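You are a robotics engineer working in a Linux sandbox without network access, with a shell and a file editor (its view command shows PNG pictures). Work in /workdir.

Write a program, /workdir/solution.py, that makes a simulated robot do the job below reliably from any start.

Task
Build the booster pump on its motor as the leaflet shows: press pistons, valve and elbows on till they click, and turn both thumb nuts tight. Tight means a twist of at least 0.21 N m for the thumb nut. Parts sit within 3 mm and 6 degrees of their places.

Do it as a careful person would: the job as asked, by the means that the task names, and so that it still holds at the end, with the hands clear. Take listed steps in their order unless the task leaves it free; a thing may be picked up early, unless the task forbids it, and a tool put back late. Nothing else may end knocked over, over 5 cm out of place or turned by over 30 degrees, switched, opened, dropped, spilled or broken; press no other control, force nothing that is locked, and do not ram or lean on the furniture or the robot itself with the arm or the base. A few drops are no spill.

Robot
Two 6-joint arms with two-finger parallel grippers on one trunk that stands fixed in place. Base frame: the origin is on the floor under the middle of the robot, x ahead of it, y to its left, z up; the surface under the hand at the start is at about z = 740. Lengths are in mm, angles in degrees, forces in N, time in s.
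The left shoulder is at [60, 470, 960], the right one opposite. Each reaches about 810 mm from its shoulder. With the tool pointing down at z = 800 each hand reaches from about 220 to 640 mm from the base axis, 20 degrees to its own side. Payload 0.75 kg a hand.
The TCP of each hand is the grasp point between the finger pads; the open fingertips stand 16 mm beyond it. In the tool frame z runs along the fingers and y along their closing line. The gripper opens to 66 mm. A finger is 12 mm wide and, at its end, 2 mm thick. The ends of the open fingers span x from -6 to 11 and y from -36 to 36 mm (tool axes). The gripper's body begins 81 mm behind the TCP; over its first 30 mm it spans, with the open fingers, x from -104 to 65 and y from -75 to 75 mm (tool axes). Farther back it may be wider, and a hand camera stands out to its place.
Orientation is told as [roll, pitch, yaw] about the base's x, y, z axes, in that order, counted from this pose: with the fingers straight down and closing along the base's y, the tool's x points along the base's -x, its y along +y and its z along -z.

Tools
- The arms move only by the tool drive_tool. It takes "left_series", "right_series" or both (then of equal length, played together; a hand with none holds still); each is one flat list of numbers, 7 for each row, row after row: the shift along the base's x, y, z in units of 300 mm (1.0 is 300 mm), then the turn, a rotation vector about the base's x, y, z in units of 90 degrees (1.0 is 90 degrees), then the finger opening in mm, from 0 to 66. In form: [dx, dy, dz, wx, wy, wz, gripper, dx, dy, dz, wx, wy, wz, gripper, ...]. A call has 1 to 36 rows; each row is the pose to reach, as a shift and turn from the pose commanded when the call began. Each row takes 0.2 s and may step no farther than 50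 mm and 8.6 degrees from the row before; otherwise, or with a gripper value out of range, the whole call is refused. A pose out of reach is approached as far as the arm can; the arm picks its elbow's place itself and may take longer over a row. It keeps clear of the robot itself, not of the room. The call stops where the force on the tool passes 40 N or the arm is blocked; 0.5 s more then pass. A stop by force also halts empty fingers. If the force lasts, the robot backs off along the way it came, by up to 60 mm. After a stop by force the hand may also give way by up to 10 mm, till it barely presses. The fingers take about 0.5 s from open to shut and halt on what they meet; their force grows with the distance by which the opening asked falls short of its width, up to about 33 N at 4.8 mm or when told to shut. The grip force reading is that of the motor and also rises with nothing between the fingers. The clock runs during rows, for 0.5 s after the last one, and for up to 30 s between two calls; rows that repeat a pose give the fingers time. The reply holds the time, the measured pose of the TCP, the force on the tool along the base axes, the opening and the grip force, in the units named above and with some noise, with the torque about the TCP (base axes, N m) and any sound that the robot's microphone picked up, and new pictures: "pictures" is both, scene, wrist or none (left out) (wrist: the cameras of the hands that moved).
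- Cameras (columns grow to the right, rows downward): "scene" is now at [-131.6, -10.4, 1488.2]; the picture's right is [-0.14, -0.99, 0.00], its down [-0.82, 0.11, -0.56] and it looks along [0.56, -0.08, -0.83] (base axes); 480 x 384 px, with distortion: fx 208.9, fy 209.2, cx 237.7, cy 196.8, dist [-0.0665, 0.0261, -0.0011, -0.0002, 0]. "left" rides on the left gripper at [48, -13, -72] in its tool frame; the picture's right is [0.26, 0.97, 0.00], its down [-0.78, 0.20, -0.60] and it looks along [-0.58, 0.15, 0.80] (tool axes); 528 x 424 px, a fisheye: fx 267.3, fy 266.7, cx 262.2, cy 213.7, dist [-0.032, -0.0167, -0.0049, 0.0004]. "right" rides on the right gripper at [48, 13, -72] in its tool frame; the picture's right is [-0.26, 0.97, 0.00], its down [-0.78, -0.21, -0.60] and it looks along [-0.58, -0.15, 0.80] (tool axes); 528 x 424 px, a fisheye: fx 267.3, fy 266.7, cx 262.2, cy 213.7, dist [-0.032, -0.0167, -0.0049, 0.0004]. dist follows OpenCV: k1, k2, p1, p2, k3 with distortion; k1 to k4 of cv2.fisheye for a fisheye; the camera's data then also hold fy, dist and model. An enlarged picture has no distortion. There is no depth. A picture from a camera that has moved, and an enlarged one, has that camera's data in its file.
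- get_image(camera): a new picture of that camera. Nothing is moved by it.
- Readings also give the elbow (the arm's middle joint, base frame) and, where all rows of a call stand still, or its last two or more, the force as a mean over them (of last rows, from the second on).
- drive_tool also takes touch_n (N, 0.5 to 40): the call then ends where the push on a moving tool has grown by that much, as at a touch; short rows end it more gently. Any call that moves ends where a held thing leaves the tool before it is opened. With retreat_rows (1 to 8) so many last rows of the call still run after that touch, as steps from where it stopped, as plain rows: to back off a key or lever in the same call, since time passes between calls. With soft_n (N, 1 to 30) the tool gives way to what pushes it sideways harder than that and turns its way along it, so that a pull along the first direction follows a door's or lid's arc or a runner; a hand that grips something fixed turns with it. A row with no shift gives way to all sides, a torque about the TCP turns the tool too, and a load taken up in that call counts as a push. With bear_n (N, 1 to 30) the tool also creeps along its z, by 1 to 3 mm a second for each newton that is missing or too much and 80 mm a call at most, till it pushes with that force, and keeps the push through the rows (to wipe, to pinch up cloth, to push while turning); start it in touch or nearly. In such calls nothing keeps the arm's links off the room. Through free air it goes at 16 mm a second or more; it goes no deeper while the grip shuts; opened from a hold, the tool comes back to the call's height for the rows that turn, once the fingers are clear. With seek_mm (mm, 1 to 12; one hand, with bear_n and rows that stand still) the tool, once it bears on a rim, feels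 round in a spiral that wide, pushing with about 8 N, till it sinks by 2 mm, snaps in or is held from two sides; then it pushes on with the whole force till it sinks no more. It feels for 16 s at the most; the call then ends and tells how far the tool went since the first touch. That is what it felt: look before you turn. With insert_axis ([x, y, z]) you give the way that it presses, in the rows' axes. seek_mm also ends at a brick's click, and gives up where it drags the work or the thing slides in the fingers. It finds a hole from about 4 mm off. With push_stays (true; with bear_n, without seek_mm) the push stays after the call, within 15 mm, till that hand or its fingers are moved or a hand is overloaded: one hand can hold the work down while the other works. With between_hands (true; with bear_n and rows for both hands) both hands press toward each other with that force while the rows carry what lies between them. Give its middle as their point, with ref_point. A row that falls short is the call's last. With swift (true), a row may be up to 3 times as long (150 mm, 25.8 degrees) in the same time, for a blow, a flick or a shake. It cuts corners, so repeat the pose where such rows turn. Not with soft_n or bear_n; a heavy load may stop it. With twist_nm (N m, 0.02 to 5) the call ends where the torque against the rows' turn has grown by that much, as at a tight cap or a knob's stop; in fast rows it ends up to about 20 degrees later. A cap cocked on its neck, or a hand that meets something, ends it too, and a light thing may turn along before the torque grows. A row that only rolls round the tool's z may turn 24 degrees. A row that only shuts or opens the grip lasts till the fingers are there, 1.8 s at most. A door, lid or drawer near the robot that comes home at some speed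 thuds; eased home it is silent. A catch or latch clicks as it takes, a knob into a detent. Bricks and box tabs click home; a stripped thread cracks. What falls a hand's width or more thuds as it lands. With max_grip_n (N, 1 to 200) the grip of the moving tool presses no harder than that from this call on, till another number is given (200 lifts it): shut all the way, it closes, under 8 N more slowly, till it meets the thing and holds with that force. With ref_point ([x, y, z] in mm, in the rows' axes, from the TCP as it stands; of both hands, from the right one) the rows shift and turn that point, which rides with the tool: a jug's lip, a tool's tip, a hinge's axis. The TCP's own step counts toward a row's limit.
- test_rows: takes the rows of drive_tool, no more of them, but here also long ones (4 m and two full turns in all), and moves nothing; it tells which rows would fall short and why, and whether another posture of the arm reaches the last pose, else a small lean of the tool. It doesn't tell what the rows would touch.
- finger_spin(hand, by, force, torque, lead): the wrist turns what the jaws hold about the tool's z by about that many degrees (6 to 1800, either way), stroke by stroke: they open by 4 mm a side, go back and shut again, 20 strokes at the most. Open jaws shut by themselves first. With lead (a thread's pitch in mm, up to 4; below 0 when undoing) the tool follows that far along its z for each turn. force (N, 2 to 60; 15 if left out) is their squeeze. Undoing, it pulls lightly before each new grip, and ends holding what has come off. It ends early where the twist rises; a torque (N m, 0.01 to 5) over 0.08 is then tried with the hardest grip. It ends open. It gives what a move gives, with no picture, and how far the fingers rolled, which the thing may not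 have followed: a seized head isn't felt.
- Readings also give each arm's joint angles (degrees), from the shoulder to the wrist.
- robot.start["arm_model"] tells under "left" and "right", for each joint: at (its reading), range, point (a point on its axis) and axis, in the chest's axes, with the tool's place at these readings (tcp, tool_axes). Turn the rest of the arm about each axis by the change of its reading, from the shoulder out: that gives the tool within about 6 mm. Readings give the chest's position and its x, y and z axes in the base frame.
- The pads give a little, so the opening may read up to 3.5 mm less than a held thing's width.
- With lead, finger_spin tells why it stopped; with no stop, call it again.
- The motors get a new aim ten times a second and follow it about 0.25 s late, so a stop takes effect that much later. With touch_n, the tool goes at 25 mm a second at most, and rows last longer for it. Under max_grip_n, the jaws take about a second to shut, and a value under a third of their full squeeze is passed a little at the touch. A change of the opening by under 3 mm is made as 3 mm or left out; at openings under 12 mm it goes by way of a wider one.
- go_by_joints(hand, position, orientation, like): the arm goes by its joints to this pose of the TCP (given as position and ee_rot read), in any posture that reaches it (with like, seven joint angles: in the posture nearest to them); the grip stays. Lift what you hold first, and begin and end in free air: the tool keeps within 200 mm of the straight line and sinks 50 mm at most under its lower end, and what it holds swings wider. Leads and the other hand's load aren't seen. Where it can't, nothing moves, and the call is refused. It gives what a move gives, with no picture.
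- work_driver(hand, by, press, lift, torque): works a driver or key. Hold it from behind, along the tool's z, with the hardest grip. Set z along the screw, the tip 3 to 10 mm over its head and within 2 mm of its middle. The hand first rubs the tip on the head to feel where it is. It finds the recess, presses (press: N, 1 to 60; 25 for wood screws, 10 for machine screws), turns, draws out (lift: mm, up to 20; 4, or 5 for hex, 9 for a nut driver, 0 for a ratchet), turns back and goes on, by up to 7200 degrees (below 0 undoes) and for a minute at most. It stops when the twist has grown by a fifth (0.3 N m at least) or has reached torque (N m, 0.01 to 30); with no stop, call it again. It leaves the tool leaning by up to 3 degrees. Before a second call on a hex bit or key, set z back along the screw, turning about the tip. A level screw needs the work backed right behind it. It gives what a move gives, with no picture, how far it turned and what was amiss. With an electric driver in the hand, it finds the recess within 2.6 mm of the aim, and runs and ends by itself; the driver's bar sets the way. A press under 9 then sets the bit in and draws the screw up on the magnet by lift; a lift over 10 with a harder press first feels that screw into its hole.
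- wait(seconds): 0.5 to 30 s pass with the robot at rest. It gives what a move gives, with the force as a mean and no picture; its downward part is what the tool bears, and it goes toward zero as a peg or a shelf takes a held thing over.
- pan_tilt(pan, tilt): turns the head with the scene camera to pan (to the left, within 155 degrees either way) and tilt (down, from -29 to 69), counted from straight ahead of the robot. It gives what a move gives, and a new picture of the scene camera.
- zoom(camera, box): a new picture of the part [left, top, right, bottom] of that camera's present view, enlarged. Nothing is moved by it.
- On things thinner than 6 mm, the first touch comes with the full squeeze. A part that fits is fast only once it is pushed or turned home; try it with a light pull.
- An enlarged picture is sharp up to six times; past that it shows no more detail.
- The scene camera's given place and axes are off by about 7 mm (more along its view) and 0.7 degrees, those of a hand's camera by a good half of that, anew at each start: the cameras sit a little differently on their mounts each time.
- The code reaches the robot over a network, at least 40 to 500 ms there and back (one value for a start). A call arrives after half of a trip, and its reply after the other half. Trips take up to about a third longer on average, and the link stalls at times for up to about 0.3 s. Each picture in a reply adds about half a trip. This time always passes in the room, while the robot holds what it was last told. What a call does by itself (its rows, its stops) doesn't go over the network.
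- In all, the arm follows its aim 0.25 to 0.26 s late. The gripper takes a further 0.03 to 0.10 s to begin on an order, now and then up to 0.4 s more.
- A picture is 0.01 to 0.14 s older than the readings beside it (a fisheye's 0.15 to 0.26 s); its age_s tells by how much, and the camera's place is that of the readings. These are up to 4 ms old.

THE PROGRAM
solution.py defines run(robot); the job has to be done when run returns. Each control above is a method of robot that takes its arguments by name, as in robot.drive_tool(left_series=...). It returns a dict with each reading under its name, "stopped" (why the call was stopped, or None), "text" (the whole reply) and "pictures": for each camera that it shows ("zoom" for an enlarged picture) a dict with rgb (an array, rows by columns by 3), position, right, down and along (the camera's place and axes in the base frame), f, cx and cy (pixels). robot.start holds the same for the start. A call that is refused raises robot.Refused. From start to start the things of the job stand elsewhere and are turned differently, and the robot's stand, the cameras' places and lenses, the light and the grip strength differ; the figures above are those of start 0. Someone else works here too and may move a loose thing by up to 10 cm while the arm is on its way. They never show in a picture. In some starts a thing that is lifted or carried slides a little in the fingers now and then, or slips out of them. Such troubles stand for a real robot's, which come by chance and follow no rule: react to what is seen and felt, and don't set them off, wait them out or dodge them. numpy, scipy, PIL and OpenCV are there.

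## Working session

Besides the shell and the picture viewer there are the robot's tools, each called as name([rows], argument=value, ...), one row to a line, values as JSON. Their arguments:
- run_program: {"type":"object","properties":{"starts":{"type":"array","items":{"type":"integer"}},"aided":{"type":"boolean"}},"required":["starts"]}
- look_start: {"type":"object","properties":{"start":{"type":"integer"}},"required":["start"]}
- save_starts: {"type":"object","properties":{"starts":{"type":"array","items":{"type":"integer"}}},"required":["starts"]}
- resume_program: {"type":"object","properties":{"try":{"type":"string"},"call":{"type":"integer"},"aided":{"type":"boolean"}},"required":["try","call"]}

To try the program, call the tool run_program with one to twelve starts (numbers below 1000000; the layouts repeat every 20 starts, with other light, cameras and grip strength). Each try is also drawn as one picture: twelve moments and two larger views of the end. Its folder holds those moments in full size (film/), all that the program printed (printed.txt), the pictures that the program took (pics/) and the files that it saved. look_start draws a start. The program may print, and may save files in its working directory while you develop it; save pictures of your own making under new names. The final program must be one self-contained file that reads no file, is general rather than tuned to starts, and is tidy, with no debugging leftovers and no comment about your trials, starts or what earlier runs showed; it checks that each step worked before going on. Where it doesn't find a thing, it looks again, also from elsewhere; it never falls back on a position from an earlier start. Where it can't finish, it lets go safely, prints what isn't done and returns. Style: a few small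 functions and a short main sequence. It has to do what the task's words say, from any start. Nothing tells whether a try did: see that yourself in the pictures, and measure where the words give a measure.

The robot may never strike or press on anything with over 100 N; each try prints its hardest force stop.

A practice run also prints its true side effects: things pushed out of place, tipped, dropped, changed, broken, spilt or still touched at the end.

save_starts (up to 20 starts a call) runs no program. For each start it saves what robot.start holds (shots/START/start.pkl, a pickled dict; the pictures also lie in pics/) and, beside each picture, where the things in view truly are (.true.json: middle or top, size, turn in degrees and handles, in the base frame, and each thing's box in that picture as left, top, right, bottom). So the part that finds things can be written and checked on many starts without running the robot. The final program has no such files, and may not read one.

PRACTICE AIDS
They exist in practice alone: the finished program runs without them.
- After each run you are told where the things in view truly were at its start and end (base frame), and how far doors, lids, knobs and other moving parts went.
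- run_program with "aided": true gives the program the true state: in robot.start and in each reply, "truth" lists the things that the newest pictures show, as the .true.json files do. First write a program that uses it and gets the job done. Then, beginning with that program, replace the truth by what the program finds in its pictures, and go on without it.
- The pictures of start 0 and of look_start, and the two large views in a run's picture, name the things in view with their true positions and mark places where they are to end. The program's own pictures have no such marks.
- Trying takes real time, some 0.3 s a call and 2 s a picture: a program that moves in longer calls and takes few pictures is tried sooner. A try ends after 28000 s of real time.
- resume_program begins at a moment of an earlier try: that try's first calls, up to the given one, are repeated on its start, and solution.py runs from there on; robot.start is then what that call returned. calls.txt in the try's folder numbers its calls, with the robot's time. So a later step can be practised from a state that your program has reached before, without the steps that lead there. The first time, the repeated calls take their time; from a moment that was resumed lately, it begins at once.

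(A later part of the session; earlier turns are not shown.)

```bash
    for turn, leans in ((0, (20, 30, 40, 50)), (-35, (5, 15, 25, 40, 55)), (35, (25, 35, 45, 55)), (0, (45, 55)),
                        (20, (10, 25, 40, 55))):
        travel(rig, arm, arm.fingers, viewpoint(arm, motor.T[:3, 3], turn, leans, (270, 320, 380, 450)))
        picture = camera.picture(rig.around(camera, motor), 0)
        if rig.locate(picture, camera, motor):
            seen += 1
            rig.label += label_side(picture, camera, motor)
        if seen == 4:
            break
    if seen < 3:
        rig.lose(motor, f"is not where the {arm.side} hand's camera expects it")
EOF
cat > src/h_plan.py <<'EOF'
# ---------------------------------------------------------------- planning

CLEAR_Z = FLANGE_Z + STUD_TIP + 20
LEANS = np.arange(0, 47, 5.)
HANDOVER_COST = 4


def joints_at(arm, T):
    return arm.linkage.inverse(T @ inv(TIP)) - arm.joints.offsets


def strain(arm, T):
    """How awkward a pose of the fingertips is for fine work; infinite where the arm is all but stretched."""
    joints = joints_at(arm, T)
    _, _, elbow, roll, bend, spin = joints
    if not within_limits(joints) or elbow < 33:
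        return np.inf
    return (roll / 70) ** 2 + (spin / 130) ** 2 + (max(52 - elbow, 0) / 10) ** 2 + (max(30 - bend, 0) / 10) ** 2


def floor(rig, place):
    """The least height at which to travel over a place."""
    return np.interp(norm(place[:2] - rig.motor.T[:2, 3]), (135, 230), (CLEAR_Z, TABLE_Z + 62))


def clearance(T, opening, points):
    """How near the gripper comes to some points or its body to the table, with its fingertips at T."""
    solids, near = gripper(opening), moved(inv(T), points)
    body = min(moved(T, solid.skin)[:, 2].min() for solid in PALM) - TABLE_Z - TRAY_DEPTH - 8
    near = near[norm(near - [0, 0, -70], axis=1) < 165]
    return min([body] + [solid.distance(near).min() for solid in solids if len(near)])


def obstacles(rig, part):
    return np.vstack([moved(other.T, other.kind.skin) for other in rig.parts if other is not part])


def cost(arm, T, rise, opening, points):
    """How badly the fingertips come down to T, with care over the last rise mm."""
    poses = T, at(z=rise) @ T
    total = max(strain(arm, each) for each in poses)
    if total == np.inf or joints_at(arm, at(z=max(floor(arm.rig, T[:3, 3]) - T[2, 3], rise) + 10) @ T)[2] < 22:
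        return np.inf
    room = min(clearance(each, opening, points) for each in poses)
    return np.inf if room < .3 else total + 6 / room


def grip_pose(heading, lean, depth, wall=0):
    """The fingertips' pose in a part's frame, with their lowest corner at depth and their pads across its axis."""
    rim = np.vstack([np.linspace(FINGER[i], FINGER[j], 100) for i, j in ((4, 0), (0, 1), (1, 5))])
    rim = moved(leaning(0, lean), rim)
    ahead = rim[rim[:, 2] <= rim[:, 2].min() + 3.5, 0]
    return at(yaw=heading) @ at(-(ahead.min() + ahead.max()) / 2, wall, depth - rim[:, 2].min()) @ leaning(0, lean)


def best_turn(arm, kind, T, grip, rise, opening, points):
    """The cost and the pose of the easiest of a part's like poses."""
    return least((cost(arm, T @ at(yaw=yaw) @ grip, rise, opening, points), T @ at(yaw=yaw))
                 for yaw in np.arange(0, 359, kind.period or 15))


def lies_flat(kind, T):
    """Whether a part is too thin to be held unless the fingertips touch what it lies on."""
    return kind.grip_z < 0 and T[2, 3] < TABLE_Z + STAND_HEIGHT - 3.5


def plan_leg(rig, part, start, goal, entry):
    """The cost, the arm and the fingertips' pose in the part's frame of the best way from start to goal."""
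    kind, points, best = part.kind, obstacles(rig, part), (np.inf, None, None)
    for lean, heading, wall in itertools.product(LEANS, kind.headings, kind.walls):
        grip = grip_pose(heading, lean, 0 if lies_flat(kind, start) else kind.grip_z, wall)
        for arm in rig.arms:
            total = (lean / 30) ** 2 + (wrap(heading, 90) / 25) ** 2 * (kind.period > 90)
            for T, rise, opening in ((goal, entry + 10, kind.ajar), (start, 40, kind.ajar + 5)):
                more, turned = best_turn(arm, kind, T, grip, rise, opening, points) if total < best[0] else (np.inf, T)
                total += more
            best = least([best, (total, arm, inv(start) @ turned @ grip)])
    return best


def free_places(rig, part):
    """Some poses on the bare mat in which a part has room, well within reach of both arms."""
    taken = KDTree(np.vstack([rig.clutter, obstacles(rig, part)[:, :2]]))
    spots, places = grid(rig.motor.T[:2, 3], 225, 15), []
    far = np.max([norm(spots - arm.linkage.shoulder[:2], axis=1) for arm in rig.arms], 0)
    for yaw in np.arange(0, part.kind.period or 1, 30):
        outline = moved(at(yaw=yaw), part.kind.skin[::1 + len(part.kind.skin) // 60])[:, :2]
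        room = taken.query(spots[:, None] + outline)[0].min(1)
        merit = np.where(room > 9, 4 * np.minimum(room, 25) - far, -np.inf)
        for _ in range(2):
            if merit.max() > -np.inf:
                places.append(at(*spots[merit.argmax()], TABLE_Z, yaw))
                merit[norm(spots - places[-1][:2, 3], axis=1) < 50] = -np.inf
    return places


def plan_route(rig, part, goal, entry):
    """The arm and the grip to pick a part with and, where one grip will not do, a place to put it down on the way."""
    best = (*plan_leg(rig, part, part.T, goal, entry), None)
    for place in free_places(rig, part) if best[0] > HANDOVER_COST + 6 else ():
        total, arm, grip = plan_leg(rig, part, part.T, place, 20)
        if total + HANDOVER_COST < best[0]:
            best = least([best, (total + HANDOVER_COST + plan_leg(rig, part, place, goal, entry)[0], arm, grip, place)])
    if best[0] == np.inf:
        raise Trouble(f"there is no way to grip the {part.kind.name}")
    return best[1:]


def travel(rig, arm, frame, T):
    """Brings a frame that rides on the hand to T, over the parts and round or over the motor."""
    start = frame.T
    if start[2, 3] < floor(rig, start[:3, 3]) - 8:
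        arm.go(frame, at(z=floor(rig, start[:3, 3]) - start[2, 3]) @ start)
    over = at(z=max(floor(rig, T[:3, 3]) - T[2, 3], 0)) @ T
    arm.move(arm.swing_to(frame, over, functools.partial(floor, rig)))
    if over[2, 3] > T[2, 3]:
        arm.go(frame, T)


def viewpoint(arm, target, turn, leans, distances):
    """A pose of the fingertips from which the hand's camera looks past them at a point."""
    mount = arm.camera.seen_from(arm.fingers)[0]
    poses = [at(*target) @ leaning(arm.linkage.heading(target) + turn, lean) @ at(*-moved(mount, [0, -.28 * far, .96 * far]))
             for far, lean in itertools.product(distances, leans)]
    return least((max(strain(arm, T), 5), T) for T in poses)[1]


def stand_at(rig, arm, T):
    if norm((T - arm.fingers.T)[:3, 3]) > 35:
        travel(rig, arm, arm.fingers, T)


def park(rig, arm):
    stand_at(rig, arm, at(380, arm.linkage.shoulder[1], 990) @ leaning(0, 10))


def watch(rig, arm):
    """Puts a hand where its camera sees the top of the pump from the side."""
    stand_at(rig, arm, viewpoint(arm, moved(rig.motor.T, [0, 0, 45]), 0, (38, 45, 52), (320, 360, 400, 450)))
EOF
cat > src/i_skills.py <<'EOF'
# ---------------------------------------------------------------- picking and putting down

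def pick(rig, arm, part, grip):
    kind, fingers, camera = part.kind, arm.fingers, arm.camera
    arm.opening = min(kind.ajar + 5, 66)
    travel(rig, arm, fingers, at(z=50 + kind.height / 2) @ part.T @ grip)
    if not rig.look(camera, part, spread((1, 1, 0), (0, 0, 4)), spread((4, 4, 1), (0, 0, 6))):
        rig.lose(part, "is not where it was")
    if kind.period < 90:
        grip = at(yaw=yaw_of(inv(part.T) @ fingers.T @ inv(grip))) @ grip
    arm.go(fingers, at(z=kind.height - kind.grip_z + 12) @ part.T @ grip)
    tips = moved(fingers.T, corners_of((0, 0, -6), (6, arm.opening / 2 + 3, 6)))
    picture = camera.picture(np.vstack([rig.around(camera, part), tips]))
    if not rig.locate(picture, camera, part):
        rig.lose(part, "is not where it was")
    rig.locate(picture, camera, fingers)
    arm.settle(fingers, at(z=kind.height - kind.grip_z + 6) @ part.T @ grip, 2, 3)
    close_on(arm, part, part.T @ grip)
    part.ride_on(fingers)
    part.loosen(spread(.8, 1.5))
    arm.held = part
    arm.go(part, at(z=45) @ part.T)


def close_on(arm, part, T):
    """Goes down to a grip and shuts the fingers; for a flat part they first touch down beside it."""
    kind, fingers, flat = part.kind, arm.fingers, lies_flat(part.kind, part.T)
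    arm.go(fingers, at(z=1 + 4 * flat) @ T)
    arm.settle(fingers, at(z=3 * flat) @ T, 1)
    rest = arm.rest()
    if flat:
        slide(arm, fingers, T, -1.5, rest)
        arm.bear(rest, 6)
    arm.grip(kind.shut)
    if flat:
        arm.relax(rest)
    if not (kind.shut or kind.width) - 4.5 < fingers.opening < kind.width + 2.5:
        raise Trouble(f"the {kind.name} is not between the fingers")


def slide(arm, frame, goal, end, rest):
    """Lowers a frame that rides on the hand to the height end over its goal, or till it meets something."""
    height = (frame.T - goal)[2, 3]
    while (frame.T - goal)[2, 3] > end + .5 and height > end - 6 and arm.load(rest) < 6:
        height -= np.clip(((frame.T - goal)[2, 3] - end) / 2, 3, 10)
        if not arm.follow(arm.line_to(frame, at(z=height) @ goal), free=False):
            return


def lowest(part):
    """How far above its support a held part has to be let go for the fingertips to stay clear."""
    return max(0, 1 - moved(inv(part.local), FINGER[:2])[:, 2].min())


def let_go(arm, opening):
    arm.grip(opening)
    arm.held = None
    arm.go(arm.fingers, at(z=30) @ arm.fingers.T)


def check_hold(rig, arm, part):
    """Sees how a part sits in the fingers, where it may have slid."""
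    if not rig.look(arm.camera, part, spread(1, 2), spread(4, 9)):
        print(f"The {part.kind.name} is hard to see in the fingers.")


def put_down(rig, arm, part, places):
    check_hold(rig, arm, part)
    points, kind = obstacles(rig, part), part.kind
    _, T = least(best_turn(arm, kind, place, inv(part.local), 30, kind.ajar, points) for place in places)
    travel(rig, arm, part, at(z=30) @ T)
    arm.settle(part, at(z=18) @ T, 2)
    rest = arm.rest()
    slide(arm, part, T, lowest(part) - 1, rest)
    arm.relax(rest)
    part.put(None, at(*part.T[:2, 3], TABLE_Z, yaw_of(part.T)), spread((2, 2, .7), (.2, .2, 3)))
    let_go(arm, min(kind.ajar + 5, 66))


def fetch(rig, part, goal, entry):
    """Gets a part into a hand that can bring it to its goal, if need be by way of the mat; gives that arm."""
    for _ in range(3):
        arm, grip, place = plan_route(rig, part, goal, entry)
        crossing = place is not None or norm((part.T - rig.motor.T)[:2, 3]) < 200 or (arm is rig.left) == ((part.T - rig.motor.T)[1, 3] < 0)
        (park if crossing else watch)(rig, rig.other(arm))
        pick(rig, arm, part, grip)
        if place is None:
            return arm
        put_down(rig, arm, part, [place])
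    raise Trouble(f"no hand can bring the {part.kind.name} to the pump")


# ---------------------------------------------------------------- fitting parts

def measure(rig, arm, part, support, goal):
    """Looks with both hands at a part and at its place; gives the cameras that saw the part, with their pictures."""
    points = np.vstack([moved(part.T, part.kind.skin), moved(goal, part.kind.skin)])
    points = corners_of((points.min(0) + points.max(0)) / 2, np.ptp(points, axis=0) / 2)
    pictures = [(each.camera, each.camera.picture(points, 15)) for each in (arm, rig.other(arm))]
    things = [part, support] + [rig.motor] * (support is not rig.motor)
    return [(camera, picture) for camera, picture in pictures if [rig.locate(picture, camera, thing) for thing in things][0]]


def check_motor(rig, arm):
    watch(rig, arm)
    if not rig.look(arm.camera, rig.motor, spread((.15, .15, 0), (0, 0, .1)), spread((5, 5, 0), (0, 0, 4))):
        rig.lose(rig.motor, "is not where it was")


def enter(arm, part, goal, entry, rest):
    """Lowers a held part lightly, centred over its goal; gives the last readings in free air."""
    blocked, before = 0, 0
    for _ in range(16):
        *aside, height = (part.T - goal)[:3, 3]
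        if entry + 1.5 < height < before - 1:
            rest = arm.rest()
        blocked, before = blocked + (arm.load(rest) > 4.5), height
        if height < entry - 2.5 or blocked > 2:
            break
        sink = max(height - entry - 2, 2.5 if norm(aside) < .7 or height < entry else .3)
        arm.nudge(part, at(z=height - min(sink, .7 * (6 - arm.load(rest)))) @ goal, .5)
    return rest


def thread_on(rig, arm, part, support, seat, entry):
    """Brings a held part over the studs or the peg that guide it; gives its goal and the readings in free air."""
    kind, points = part.kind, obstacles(rig, part)
    total, T = best_turn(arm, kind, support.T @ seat, inv(part.local), entry + 10, kind.ajar, points)
    turned = inv(support.T) @ T

    def goal(height=0):
        return at(z=height) @ support.T @ turned

    travel(rig, arm, part, goal(entry + 26))
    for aside in [(0, 0)] * 2 + list(1.2 * compass(90)):
        part.loosen(spread(.8, 1.8))
        for height in (15, 7):
            arm.go(part, goal(entry + height))
            arm.settle(part, goal(entry + height), 2.5)
            if not measure(rig, arm, part, support, goal(entry - kind.height)):
                check_hold(rig, arm, part)
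        rest = enter(arm, part, at(*aside) @ goal(), entry, arm.rest())
        if (part.T - goal())[2, 3] < entry - 2.5:
            return goal(), rest
        arm.relax(rest)
    raise Trouble(f"the {kind.name} does not go on")


def press(rig, arm, rest, most, done):
    """Presses straight down, harder and harder, till done."""
    for load in (*range(6, most, 4), most, most):
        if done():
            break
        arm.bear(rest, load)
    arm.relax(rest)


def put_on(rig, arm, part, support, seat, entry):
    """Seats a held part and lets it go; tells whether it was felt to go home."""
    kind = part.kind
    check_hold(rig, arm, part)
    check_motor(rig, rig.other(arm))
    goal, rest = thread_on(rig, arm, part, support, seat, entry)
    end = lowest(part)

    def home():
        return rig.clicked if kind.clicks else (part.T - goal)[2, 3] < end + 1

    slide(arm, part, goal, end, rest)
    press(rig, arm, rest, 30 if kind.radius < 40 else 14, home)
    felt = rig.clicked if kind.clicks else (part.T - goal)[2, 3] < end + 2
    part.put(support, seat, spread(1, 1))
    let_go(arm, kind.ajar)
    return felt


def height_over_seat(rig, arm, part, support, seat):
    """Looks how far a part on the pump lies above its seat; None if it is not seen there."""
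    part.put(support, seat @ at(z=1), spread((.8, .8, 2.5), (1, 1, 3 if part.kind.period > 90 else 8)))
    seen = measure(rig, arm, part, support, part.T)
    if part.kind.radius > 40:
        seen = [camera for camera, picture in seen
                if picture.painted(part.kind.paint, part.seen_from(camera)[0], rig.hiders(camera, part)) > .25]
    return (part.local - seat)[2, 3] if seen else None


def push_home(rig, part):
    """Presses on a part that sits too high with the shut fingertips; gives the arm that did it."""
    top, points = moved(part.T, [0, 25 * (part.kind.radius > 40), part.kind.height]), obstacles(rig, part)
    poses = [(arm, lean, at(*top, arm.linkage.heading(top) + turn) @ grip_pose(0, lean, 0))
             for arm, lean, turn in itertools.product(rig.arms, LEANS, range(-60, 61, 20))]
    _, arm, T = least((cost(arm, T, 20, 0, points) + (lean / 15) ** 2, arm, T) for arm, lean, T in poses)
    watch(rig, rig.other(arm))
    arm.opening = 0
    travel(rig, arm, arm.fingers, at(z=25) @ T)
    arm.settle(arm.fingers, at(z=14) @ T, 2)
    arm.settle(arm.fingers, at(z=6) @ T, .8)
    rest = arm.rest()
    slide(arm, arm.fingers, T, -2, rest)
    press(rig, arm, rest, 34, lambda: rig.clicked)
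    arm.go(arm.fingers, at(z=30) @ arm.fingers.T)
    arm.grip(40)
    return arm


def check_seat(rig, arm, part, support, seat, felt):
    """Makes sure that a part is on its seat, and presses it home if it is not."""
    for pushes in range(3):
        height = height_over_seat(rig, arm, part, support, seat)
        if height is None:
            watch(rig, arm)
            height = height_over_seat(rig, arm, part, support, seat)
        if height is None and not felt:
            rig.lose(part, "is not on the pump")
        if height is None or (rig.clicked or pushes and height < 1 if part.kind.clicks else height < 1.8):
            part.expect(support, seat @ at(yaw=yaw_of(inv(seat) @ part.local)), spread((.6, .6, .15), (.1, .1, 99)))
            return
        arm = push_home(rig, part)
    raise Trouble(f"the {part.kind.name} does not go home")


def mount(rig, part, support, seat, entry):
    """Fits a part, going on from wherever it is."""
    arm, felt = rig.right, False
    if part in rig.lost or rig.motor in rig.lost:
        find(rig)
    if part in rig.lost:
        rig.lost.remove(part)
        rig.parts.append(part)
        part.parent = support
    if part.parent is None:
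        arm, rig.clicked = fetch(rig, part, support.T @ seat, entry), False
        felt = put_on(rig, arm, part, support, seat, entry)
    else:
        check_motor(rig, rig.left)
        watch(rig, arm)
    check_seat(rig, arm, part, support, seat, felt)
EOF
cat > src/j_nuts.py <<'EOF'
# ---------------------------------------------------------------- turning the nuts

NUT_SEAT, THREAD, PITCH = 58, 6.6, 1
NUT_OPEN, LIGHT_GRIP = 42, 6
TIGHT = .32


def sweep(rig, arm, nut, lean):
    """The longest clockwise run of headings over which the fingers can hold a nut."""
    grip, points, low = grip_pose(0, lean, 5), obstacles(rig, nut), moved(rig.motor.T, [*nut.local[:2, 3], NUT_SEAT])
    headings = arm.linkage.heading(low) + np.arange(150, -151, -7.5)
    runs = itertools.groupby(headings, lambda heading: cost(arm, at(*low, heading) @ grip, THREAD, NUT_OPEN, points) < 9)
    return max((list(run) for free, run in runs if free), key=len, default=[])


def check_nut(rig, arm, nut):
    """Looks where a nut is now; the motor may have shifted under it."""
    nut.loosen(spread((0, 0, .15), (0, 0, 8)))
    for shift in (.3, 3):
        rig.motor.loosen(spread((shift, shift, 0), (0, 0, .7 * shift)))
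        picture = arm.camera.picture(moved(nut.T, corners_of((0, 0, 0), (24, 24, 14))))
        if rig.locate(picture, arm.camera, nut):
            rig.locate(picture, arm.camera, next(part for part in rig.parts if part.kind is HEAD))
            return
    raise Trouble("the thumb nut is not where it was")


def tighten(rig, nut):
    """Runs a nut down with a light grip, which slips at the seat, then turns it on firmly till it is tight."""
    sweeps = [(arm, lean, sweep(rig, arm, nut, lean)) for arm, lean in itertools.product(rig.arms, np.arange(0, 56, 5))]
    _, arm, lean, headings = least((lean / 3.5 - min(len(run), 28) - 99 * (len(run) > 8), arm, lean, run) for arm, lean, run in sweeps)
    if len(headings) < 5:
        raise Trouble("no hand has room to turn the thumb nut")
    fingers, grip, span = arm.fingers, grip_pose(0, lean, 5), headings[0] - headings[-1]

    def around_nut(heading, rise=0):
        return at(*nut.T[:3, 3] + [0, 0, rise], heading) @ grip

    def arc(stations, rise=0):
        return [arm.joints_for(fingers, around_nut(heading, rise)) for heading in stations]

    check_motor(rig, rig.other(arm))
    park(rig, rig.other(arm))
    arm.opening, idle, at_seat = NUT_OPEN, [.05], 0
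    travel(rig, arm, fingers, around_nut(headings[0], 25))
    check_nut(rig, arm, nut)
    arm.settle(fingers, around_nut(headings[0], 16), 2.5)
    arm.go(fingers, around_nut(headings[0], 2))
    for _ in range(int(720 * THREAD / PITCH / span)):
        arm.settle(fingers, around_nut(headings[0]), 1.5, 3)
        if at_seat < 250:
            arm.grip(0, LIGHT_GRIP)
            arm.follow(arc(headings[1:], -1.5), free=False)
            idle.append(arm.twist)
            nut.local = nut.local @ at(z=-min(.9 * PITCH * span / 360, nut.local[2, 3] - NUT_SEAT))
        elif turn_firmly(arm, arc(np.arange(headings[0], headings[-1], -3)[1:], -1.5), np.median(idle)):
            let_go(arm, NUT_OPEN)
            return
        arm.grip(NUT_OPEN)
        arm.move(arc(headings[-2::-1], -1))
        check_nut(rig, arm, nut)
        at_seat += span * (nut.local[2, 3] < NUT_SEAT + 1)
    raise Trouble("the thumb nut does not get tight")


def turn_firmly(arm, path, idle):
    """Turns in small steps with the full grip; tells whether the twist grew enough over that of a running nut."""
    arm.grip(0)
    for joints in path:
        if not arm.follow([joints], free=False):
            return False
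        if arm.twist > TIGHT + max(idle, .05):
            return True
    return False
EOF
cat > src/z_main.py <<'EOF'
# ---------------------------------------------------------------- the job

def leaflet(facing):
    """The steps: a part's kind, what it goes on, its seat there, and how far above that it is first guided."""
    return [(BEARING, MOTOR, at(), 10.7), (WOBBLE, MOTOR, at(z=4), 8), (HOUSING, MOTOR, at(), STUD_TIP),
            (DIAPHRAGM, MOTOR, at(z=20), STUD_TIP - 20), *((PISTON, DIAPHRAGM, at(x, y, 3), 6) for x, y in PEGS),
            (VALVE_PLATE, MOTOR, at(z=23), STUD_TIP - 23), (VALVE, VALVE_PLATE, at(z=15), 6),
            (GASKET, MOTOR, at(z=38), STUD_TIP - 38), (HEAD, MOTOR, at(z=40), STUD_TIP - 40),
            *((NUT, MOTOR, at(x, 0, NUT_SEAT + THREAD), STUD_TIP - NUT_SEAT - THREAD) for x in STUDS),
            *((ELBOW, HEAD, at(0, y, 23.3, facing), 13.7) for y in SPIGOTS)]


def get_ready(rig):
    find(rig)
    if rig.motor in rig.lost:
        raise Trouble("the motor is not to be seen")
    for arm in rig.arms:
        calibrate(rig, arm)
        watch(rig, arm)


def stand_back(rig):
    """Puts down what a hand still holds, and gets both hands clear."""
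    for arm in rig.arms:
        if arm.held:
            arm.go(arm.held, at(z=30) @ arm.held.T)
            park(rig, rig.other(arm))
            put_down(rig, arm, arm.held, free_places(rig, arm.held))
        elif arm.fingers.T[2, 3] < floor(rig, arm.fingers.T[:3, 3]):
            let_go(arm, min(arm.fingers.opening + 10, 66))
    for arm in rig.arms:
        park(rig, arm)


def persist(rig, action, *arguments):
    """Does something; after trouble it stands back and tries again. Tells whether it worked."""
    for _ in range(4):
        try:
            action(rig, *arguments)
            return True
        except Trouble as trouble:
            print(f"Trouble: {trouble}.")
            if action is not stand_back:
                persist(rig, stand_back)
    return False


def do_step(rig, kind, on, seat, entry):
    part = next(part for part in rig.parts + rig.lost if part.kind is kind and part.parent is None)
    support = next(part for part in rig.parts + rig.lost if part.kind is on)
    return persist(rig, mount, part, support, seat, entry) and (kind is not NUT or persist(rig, tighten, part))


def run(robot):
    rig = Rig(robot)
    ready = persist(rig, get_ready)
    steps = leaflet(facing=180 * (rig.label < 0))
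    while ready and steps and do_step(rig, *steps[0]):
        steps.pop(0)
    persist(rig, stand_back)
    print("Not done: " + ", ".join(kind.name for kind, *_ in steps) + "." if steps else "The pump is built.")
EOF
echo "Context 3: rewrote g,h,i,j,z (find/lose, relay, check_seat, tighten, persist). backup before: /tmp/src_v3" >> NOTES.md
cd dev && python3 - <<'EOF'
from ed import *
between('dev/fake.py','def fake_rig','if __name__','''def fake_rig(n):
    rig=Rig(FakeRobot(n));things=all_things(n)
    things.sort(key=lambda t:KINDS.index(NAMES[t['name']]))
    def add(k,T):
        p=next(p for p in rig.lost if p.kind is k);p.put(None,T,spread(0,0));rig.lost.remove(p);rig.parts.append(p);return p
    for t in things:
        if any(p.kind is NAMES[t['name']] for p in rig.lost): e=add(NAMES[t['name']],true_pose(t))
    if rig.lost: add(ELBOW,e.T@at(58,30))
    assert not rig.lost
    return rig
''')
between('dev/fake.py','if __name__',None,'')
between('dev/hooks.py',"wrap_(G, 'plan_grip'","wrap_(G, 'calibrate'","""wrap_(G, 'plan_leg', after=lambda r, b, rig, part, *a, **k: LOG('plan', r[1] and r[1].side, nm(part), f'{r[0]:.1f}', '' if r[2] is None else f'lean {180 - tilt_of(r[2]):.0f} heading {yaw_of(r[2] @ DOWN):.0f}'))
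wrap_(G, 'height_over_seat', after=lambda r, b, rig, arm, part, support, seat: LOG('SEAT', nm(part), r if r is None else F(untwist(inv(seat) @ part.local))))
wrap_(G, 'put_on', after=lambda r, b, *a: LOG('felt', r))
wrap_(G, 'check_nut', after=lambda r, b, rig, arm, nut: LOG('nut', F(nut.local[:3, 3]), F(yaw_of(nut.local) % (360 / 14)), 'motor', F(untwist(rig.motor.T))))
wrap_(G, 'turn_firmly', after=lambda r, b, arm, path, idle: LOG('FIRM', r, arm.twist, 'idle', idle))
wrap_(G, 'adopt', after=lambda r, b, rig, pic, cam, part, T: LOG('found', cam.name, nm(part), F(part.T[:3, 3], 0), F(yaw_of(part.T), 0)))
wrap_(Picture, 'painted', after=lambda r, b, s, paint, T, others=(): others and LOG('paint', f'{r:.2f}'))
_print = print
def print(*a, **k):
    if 'file' not in k: _print(f"[{_S['calls']}] PRINT", *a, file=_log)
    _print(*a, **k)
""")
sub('dev/hooks.py',"'enter slide pick place release press measure travel'","'enter slide pick thread_on let_go press measure put_down push_home tighten stand_back find'")
sub('dev/hooks.py',"'M', F(arm.torque, 2)","'M', arm.twist")
sub('dev/hooks.py',"    if getattr(rig, 'overview', None) is not None: rig.overview.maps = {}\n","")
between('dev/hooks.py','def run(robot):',None,'''def run(robot):
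    robot = Rec(robot)
    try:
        if CFG['resume']:
            u = _U(open(f"/workdir/runs/{CFG['resume'][0]}/state_{CFG['resume'][1]}.pkl", 'rb')); u.robot = robot; rig, _S['calls'] = u.load(); first = CFG['resume'][1]
        else:
            rig = Rig(robot); first = 0
            if not persist(rig, get_ready): return
        _S['rig'] = rig
        if 'pre' in G: pre(rig)
        STEPS = leaflet(180 * (rig.label < 0))
        for i in range(min(first, len(STEPS)), len(STEPS) + 1):
            checkpoint(rig, i)
            if i >= min(CFG['stop'], len(STEPS)): break
            LOG('==== step', i, STEPS[i][0].name, f"t{_S['clock']:.0f}")
            if not do_step(rig, *STEPS[i]): print('FAILED at step', i, STEPS[i][0].name); break
        if 'extra' in G: extra(rig)
        persist(rig, stand_back)
    except Exception as e:
        LOG(traceback.format_exc()); print('EXC', repr(e)[:300])
''')
EOF
cat > p1.py <<'EOF'
from fake import *
def fake_clutter(n,rig):
    # mat between the trays, from the low-res start picture with the arms ignored
    pts=grid(rig.motor.T[:2,3],280,5);bad=np.zeros(len(pts),bool)
    h=next(p for p in rig.parts if p.kind is HOUSING);w=next(p for p in rig.parts if p.kind is BEARING)
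    for T,c,half in ((h.T,(61,-50),(128,112)),(w.T,(48,-27),(135,118))):
        q=moved(inv(T),np.c_[pts,np.zeros(len(pts))])[:,:2]-c
        bad|=(abs(q)<half).all(1)
    bad|=pts[:,0]<(h.T[0,3]+w.T[0,3])/2-85
    bad|=pts[:,0]>rig.motor.T[0,3]+20
    q=moved(inv(rig.motor.T),np.c_[pts,np.zeros(len(pts))])[:,:2];bad|=(abs(q)<(80,60)).all(1)
    return pts[bad]
if __name__=='__main__':
  for n in map(int,sys.argv[1:] or range(20)):
    rig=fake_rig(n);s=f'{n:2}';rig.clutter=fake_clutter(n,rig);t0=time.time()
    for kind,on,seat,entry in leaflet(0):
        part=next(p for p in rig.parts if p.kind is kind and p.parent is None);sup=next(p for p in rig.parts if p.kind is on)
        s+=f' {kind.name[:2]}:'
        try:
            for _ in range(3):
                a,g,pl=plan_route(rig,part,sup.T@seat,entry)
                c=plan_leg(rig,part,part.T,sup.T@seat if pl is None else pl,entry if pl is None else 20)[0]
                s+=f'{a.side[0]}{c:.0f}/{180-tilt_of(g):.0f}'
                if pl is None: break
                part.put(None,pl,spread(0,0));s+='>'
        except Trouble: s+='NONE'
        part.put(sup,seat,spread(0,0))
        if kind is NUT:
            sw=[(arm,lean,sweep(rig,arm,part,lean)) for arm,lean in itertools.product(rig.arms,np.arange(0,56,5))]
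            _,arm,lean,h=least((lean/3.5-min(len(run),28)-99*(len(run)>8),arm,lean,run) for arm,lean,run in sw);s+=f'[{arm.side[0]}{(len(h)-1)*7.5:.0f}/{lean}]'
    print(s,f'{time.time()-t0:.0f}s',flush=True)
EOF
(python3 p1.py 0 1 2 3 4 5 6 7 8 9 > /tmp/p1a & python3 p1.py 10 11 12 13 14 15 16 17 18 19 > /tmp/p1b; wait; cat /tmp/p1a /tmp/p1b)
```

```text
 0 ca:r4/20 wo:r3/15 dr:l3/15 di:l4/10 pi:r2/10 pi:r4/30 pi:r3/10 pi:r6/15 va:l2/10 ou:r2/10 he:l2/10 pu:r6/20 th:r2/15[l300/0] th:r2/15[r135/20] el:r5/30 el:r1/0>l2/15 41s
 1 ca:r5/35 wo:r4/20 dr:l3/10 di:l4/10 pi:r4/20 pi:r3/15 pi:r5/30 pi:r5/20 va:l2/10 ou:r2/15 he:l2/10 pu:r1/0>l2/15 th:r3/20[l120/30] th:r2/20[l300/0] el:r1/5>l2/15 el:r7/40 48s
 2 ca:r1/5 wo:r1/5 dr:l6/40 di:l10/40 pi:r2/0 pi:r2/0 pi:r2/5 pi:r5/10 va:l11/45 ou:r1/5 he:l5/30 pu:r2/10 th:r1/0[r300/0] th:r1/15[r135/15] el:r2/5 el:r3/15 21s
 3 ca:r5/35 wo:r5/25 dr:l4/15 di:l4/15 pi:r4/25 pi:r6/35 pi:r6/25 pi:r8/25 va:l2/15 ou:r3/25 he:l2/15 pu:r1/0>l3/20 th:r3/25[l300/0] th:r4/35[l120/35] el:r5/40 el:r1/0>l2/15 41s
 4 ca:r2/15 wo:r2/15 dr:l5/35 di:l7/35 pi:r2/15 pi:r3/15 pi:r3/20 pi:r5/10 va:l6/35 ou:r2/15 he:l5/30 pu:r3/20 th:r1/10[r165/5] th:r3/25[r120/35] el:r3/25 el:r3/20 16s
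 5 ca:r4/30 wo:r3/30 dr:l6/40 di:l8/40 pi:r4/30 pi:r5/35 pi:r5/35 pi:r7/30 va:l7/40 ou:r4/35 he:l6/35 pu:r5/35 th:r3/25[r120/35] th:r5/45[l105/35] el:r6/45 el:r4/35 11s
 6 ca:r4/35 wo:r7/35 dr:l5/40 di:l8/40 pi:r2/20 pi:r4/30 pi:r5/20 pi:r2/20>l11/35 va:l6/40 ou:r2/20 he:l8/45 pu:r4/35>l5/40 th:r3/25[r120/35] th:r2/25[r120/35] el:r3/15>l4/45 el:r2/15>l4/40 35s
 7 ca:r3/25 wo:r3/25 dr:l5/25 di:l7/25 pi:r3/25 pi:r5/35 pi:r4/25 pi:r1/0>l5/25 va:l5/25 ou:r3/25 he:l4/20 pu:r4/30 th:r4/40[l135/25] th:r2/20[r135/30] el:r3/30 el:r4/35 18s
 8 ca:r1/0 wo:r1/0 dr:l5/30 di:l7/30 pi:r2/5 pi:r2/5 pi:r2/0 pi:r5/0 va:l5/30 ou:r1/0 he:l4/25 pu:r2/0 th:r1/0[r300/0] th:r1/0[r300/0] el:r2/5 el:r2/0 27s
 9 ca:r1/5 wo:r1/10 dr:l7/40 di:l9/40 pi:r2/10 pi:r4/15 pi:r2/5 pi:r5/5 va:l8/40 ou:r2/10 he:l5/25 pu:r2/15 th:r3/25[l120/30] th:r1/0[r300/0] el:r2/15 el:r2/15 19s
10 ca:r2/10 wo:r1/10 dr:l1/0>r2/15 di:l10/45 pi:r2/15 pi:r3/15 pi:r3/10 pi:r5/10 va:l1/0>r2/15 ou:r2/10 he:l6/20 pu:r2/15 th:r3/25[r120/35] th:r1/5[r300/0] el:r2/20 el:r2/15 34s
11 ca:r1/0 wo:r1/0 dr:l7/10 di:l7/25 pi:r2/0 pi:r2/0 pi:r2/0 pi:r5/0 va:l4/15 ou:r1/0 he:l3/10 pu:r2/0 th:r1/0[r300/0] th:r1/10[r180/5] el:r2/0 el:r2/5 29s
12 ca:r2/15 wo:r2/15 dr:l0/0>r2/20 di:l0/0>r5/20 pi:r2/15 pi:r6/15 pi:r3/20 pi:r5/20 va:l0/0>r3/20 ou:r2/20 he:l1/0>r3/25 pu:r2/20 th:r1/10[r165/15] th:r3/30[r105/40] el:r3/20 el:r3/25 34s
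13 ca:r1/5 wo:r1/0 dr:l6/40 di:l8/40 pi:r2/0 pi:r2/0 pi:r2/5 pi:r5/5 va:l9/45 ou:r1/5 he:l6/35 pu:r2/5 th:r1/0[r300/0] th:r1/10[r165/15] el:r2/5 el:r3/20 21s
14 ca:r4/25 wo:r3/20 dr:l3/15 di:l4/15 pi:r3/15 pi:r4/30 pi:r5/20 pi:r8/25 va:l3/15 ou:r2/15 he:l3/15 pu:r5/30 th:r3/20[l300/0] th:r2/15[r135/25] el:r5/30 el:r1/0>l2/20 36s
15 ca:r3/25 wo:r2/25 dr:l1/10>r4/35 di:l1/10>r6/35 pi:r4/30 pi:r6/30 pi:r4/25 pi:r8/40 va:l1/10>r4/35 ou:r3/30 he:l1/15>r4/30 pu:r4/30 th:r5/45[r75/45] th:r2/20[r120/25] el:r4/35 el:r3/30 33s
16 ca:r4/25 wo:r3/25 dr:l6/40 di:l8/40 pi:r4/20 pi:r4/25 pi:r4/25 pi:r6/25 va:l7/35 ou:r3/25 he:l6/35 pu:r4/30 th:r2/20[r135/30] th:r4/35[l105/35] el:r5/35 el:r4/30 12s
17 ca:r1/5 wo:r1/5 dr:l1/10>r2/15 di:r8/40 pi:r2/5 pi:r2/5 pi:r2/10 pi:r4/5 va:l1/10>r3/15 ou:r1/10 he:l1/15>r2/5 pu:r2/15 th:r1/5[r300/0] th:r2/15[r135/25] el:r3/20 el:r2/15 37s
18 ca:r1/0 wo:r1/0 dr:l1/0>r2/5 di:l9/40 pi:r2/0 pi:r2/0 pi:r2/0 pi:r5/0 va:l1/0>r2/5 ou:r1/0 he:l8/25 pu:r2/5 th:r1/0[r300/0] th:r2/10[r150/10] el:r2/5 el:r2/10 38s
19 ca:r2/5 wo:r1/5 dr:l1/10>r3/15 di:l1/10>r5/15 pi:r2/5 pi:r4/30 pi:r2/5 pi:r4/5 va:l1/10>r3/15 ou:r2/10 he:l1/10>r2/5 pu:r3/15 th:r2/15[r150/25] th:r1/10[r300/0] el:r2/10 el:r4/25 39s
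```

```bash
cd /workdir && wc -l src/*.py && ls dev runs | head -100
```

```text
  193 src/a_geometry.py
   98 src/b_parts.py
   47 src/c_kinematics.py
  129 src/d_belief.py
  220 src/e_vision.py
  186 src/f_robot.py
  162 src/g_rig.py
  139 src/h_plan.py
  237 src/i_skills.py
   74 src/j_nuts.py
   61 src/z_main.py
 1546 total
dev:
an1.py
base0.py
base1.py
build.py
cal0.npy
e1.py
e2.py
e2a.py
e3.py
e3a.py
e4.py
e4a.py
ed.py
fake.py
fits4.pkl
hooks.py
j1.py
j2.py
k1.py
k2.py
k3.py
kin0.py
lg.sh
lib.py
m1.py
m2.py
m3.py
m4.py
m5.py
m6.py
m7.py
mont.py
motorD.pkl
p1.py
p2.py
s2.sh
sl.sh
v1.py
v2.py
vis0.py
x0.py
x1.py

runs:
002_start0
003_start0
004_start0
005_start0
006_start0
007_start1
007_start12
007_start17
007_start19
007_start2
007_start5
007_start7
007_start9
008_start0
009_start0
010_start0
011_start0
012_start0
013_start0
014_start0
015_start0
016_start0
017_start0
018_start0
019_start0
020_start0
021_start0
022_start0
023_start0
024_start0
025_start0
026_start0
027_start0
028_start0
029_start0
030_start0
031_start0
032_start0
033_start0
034_start0
035_start0
```

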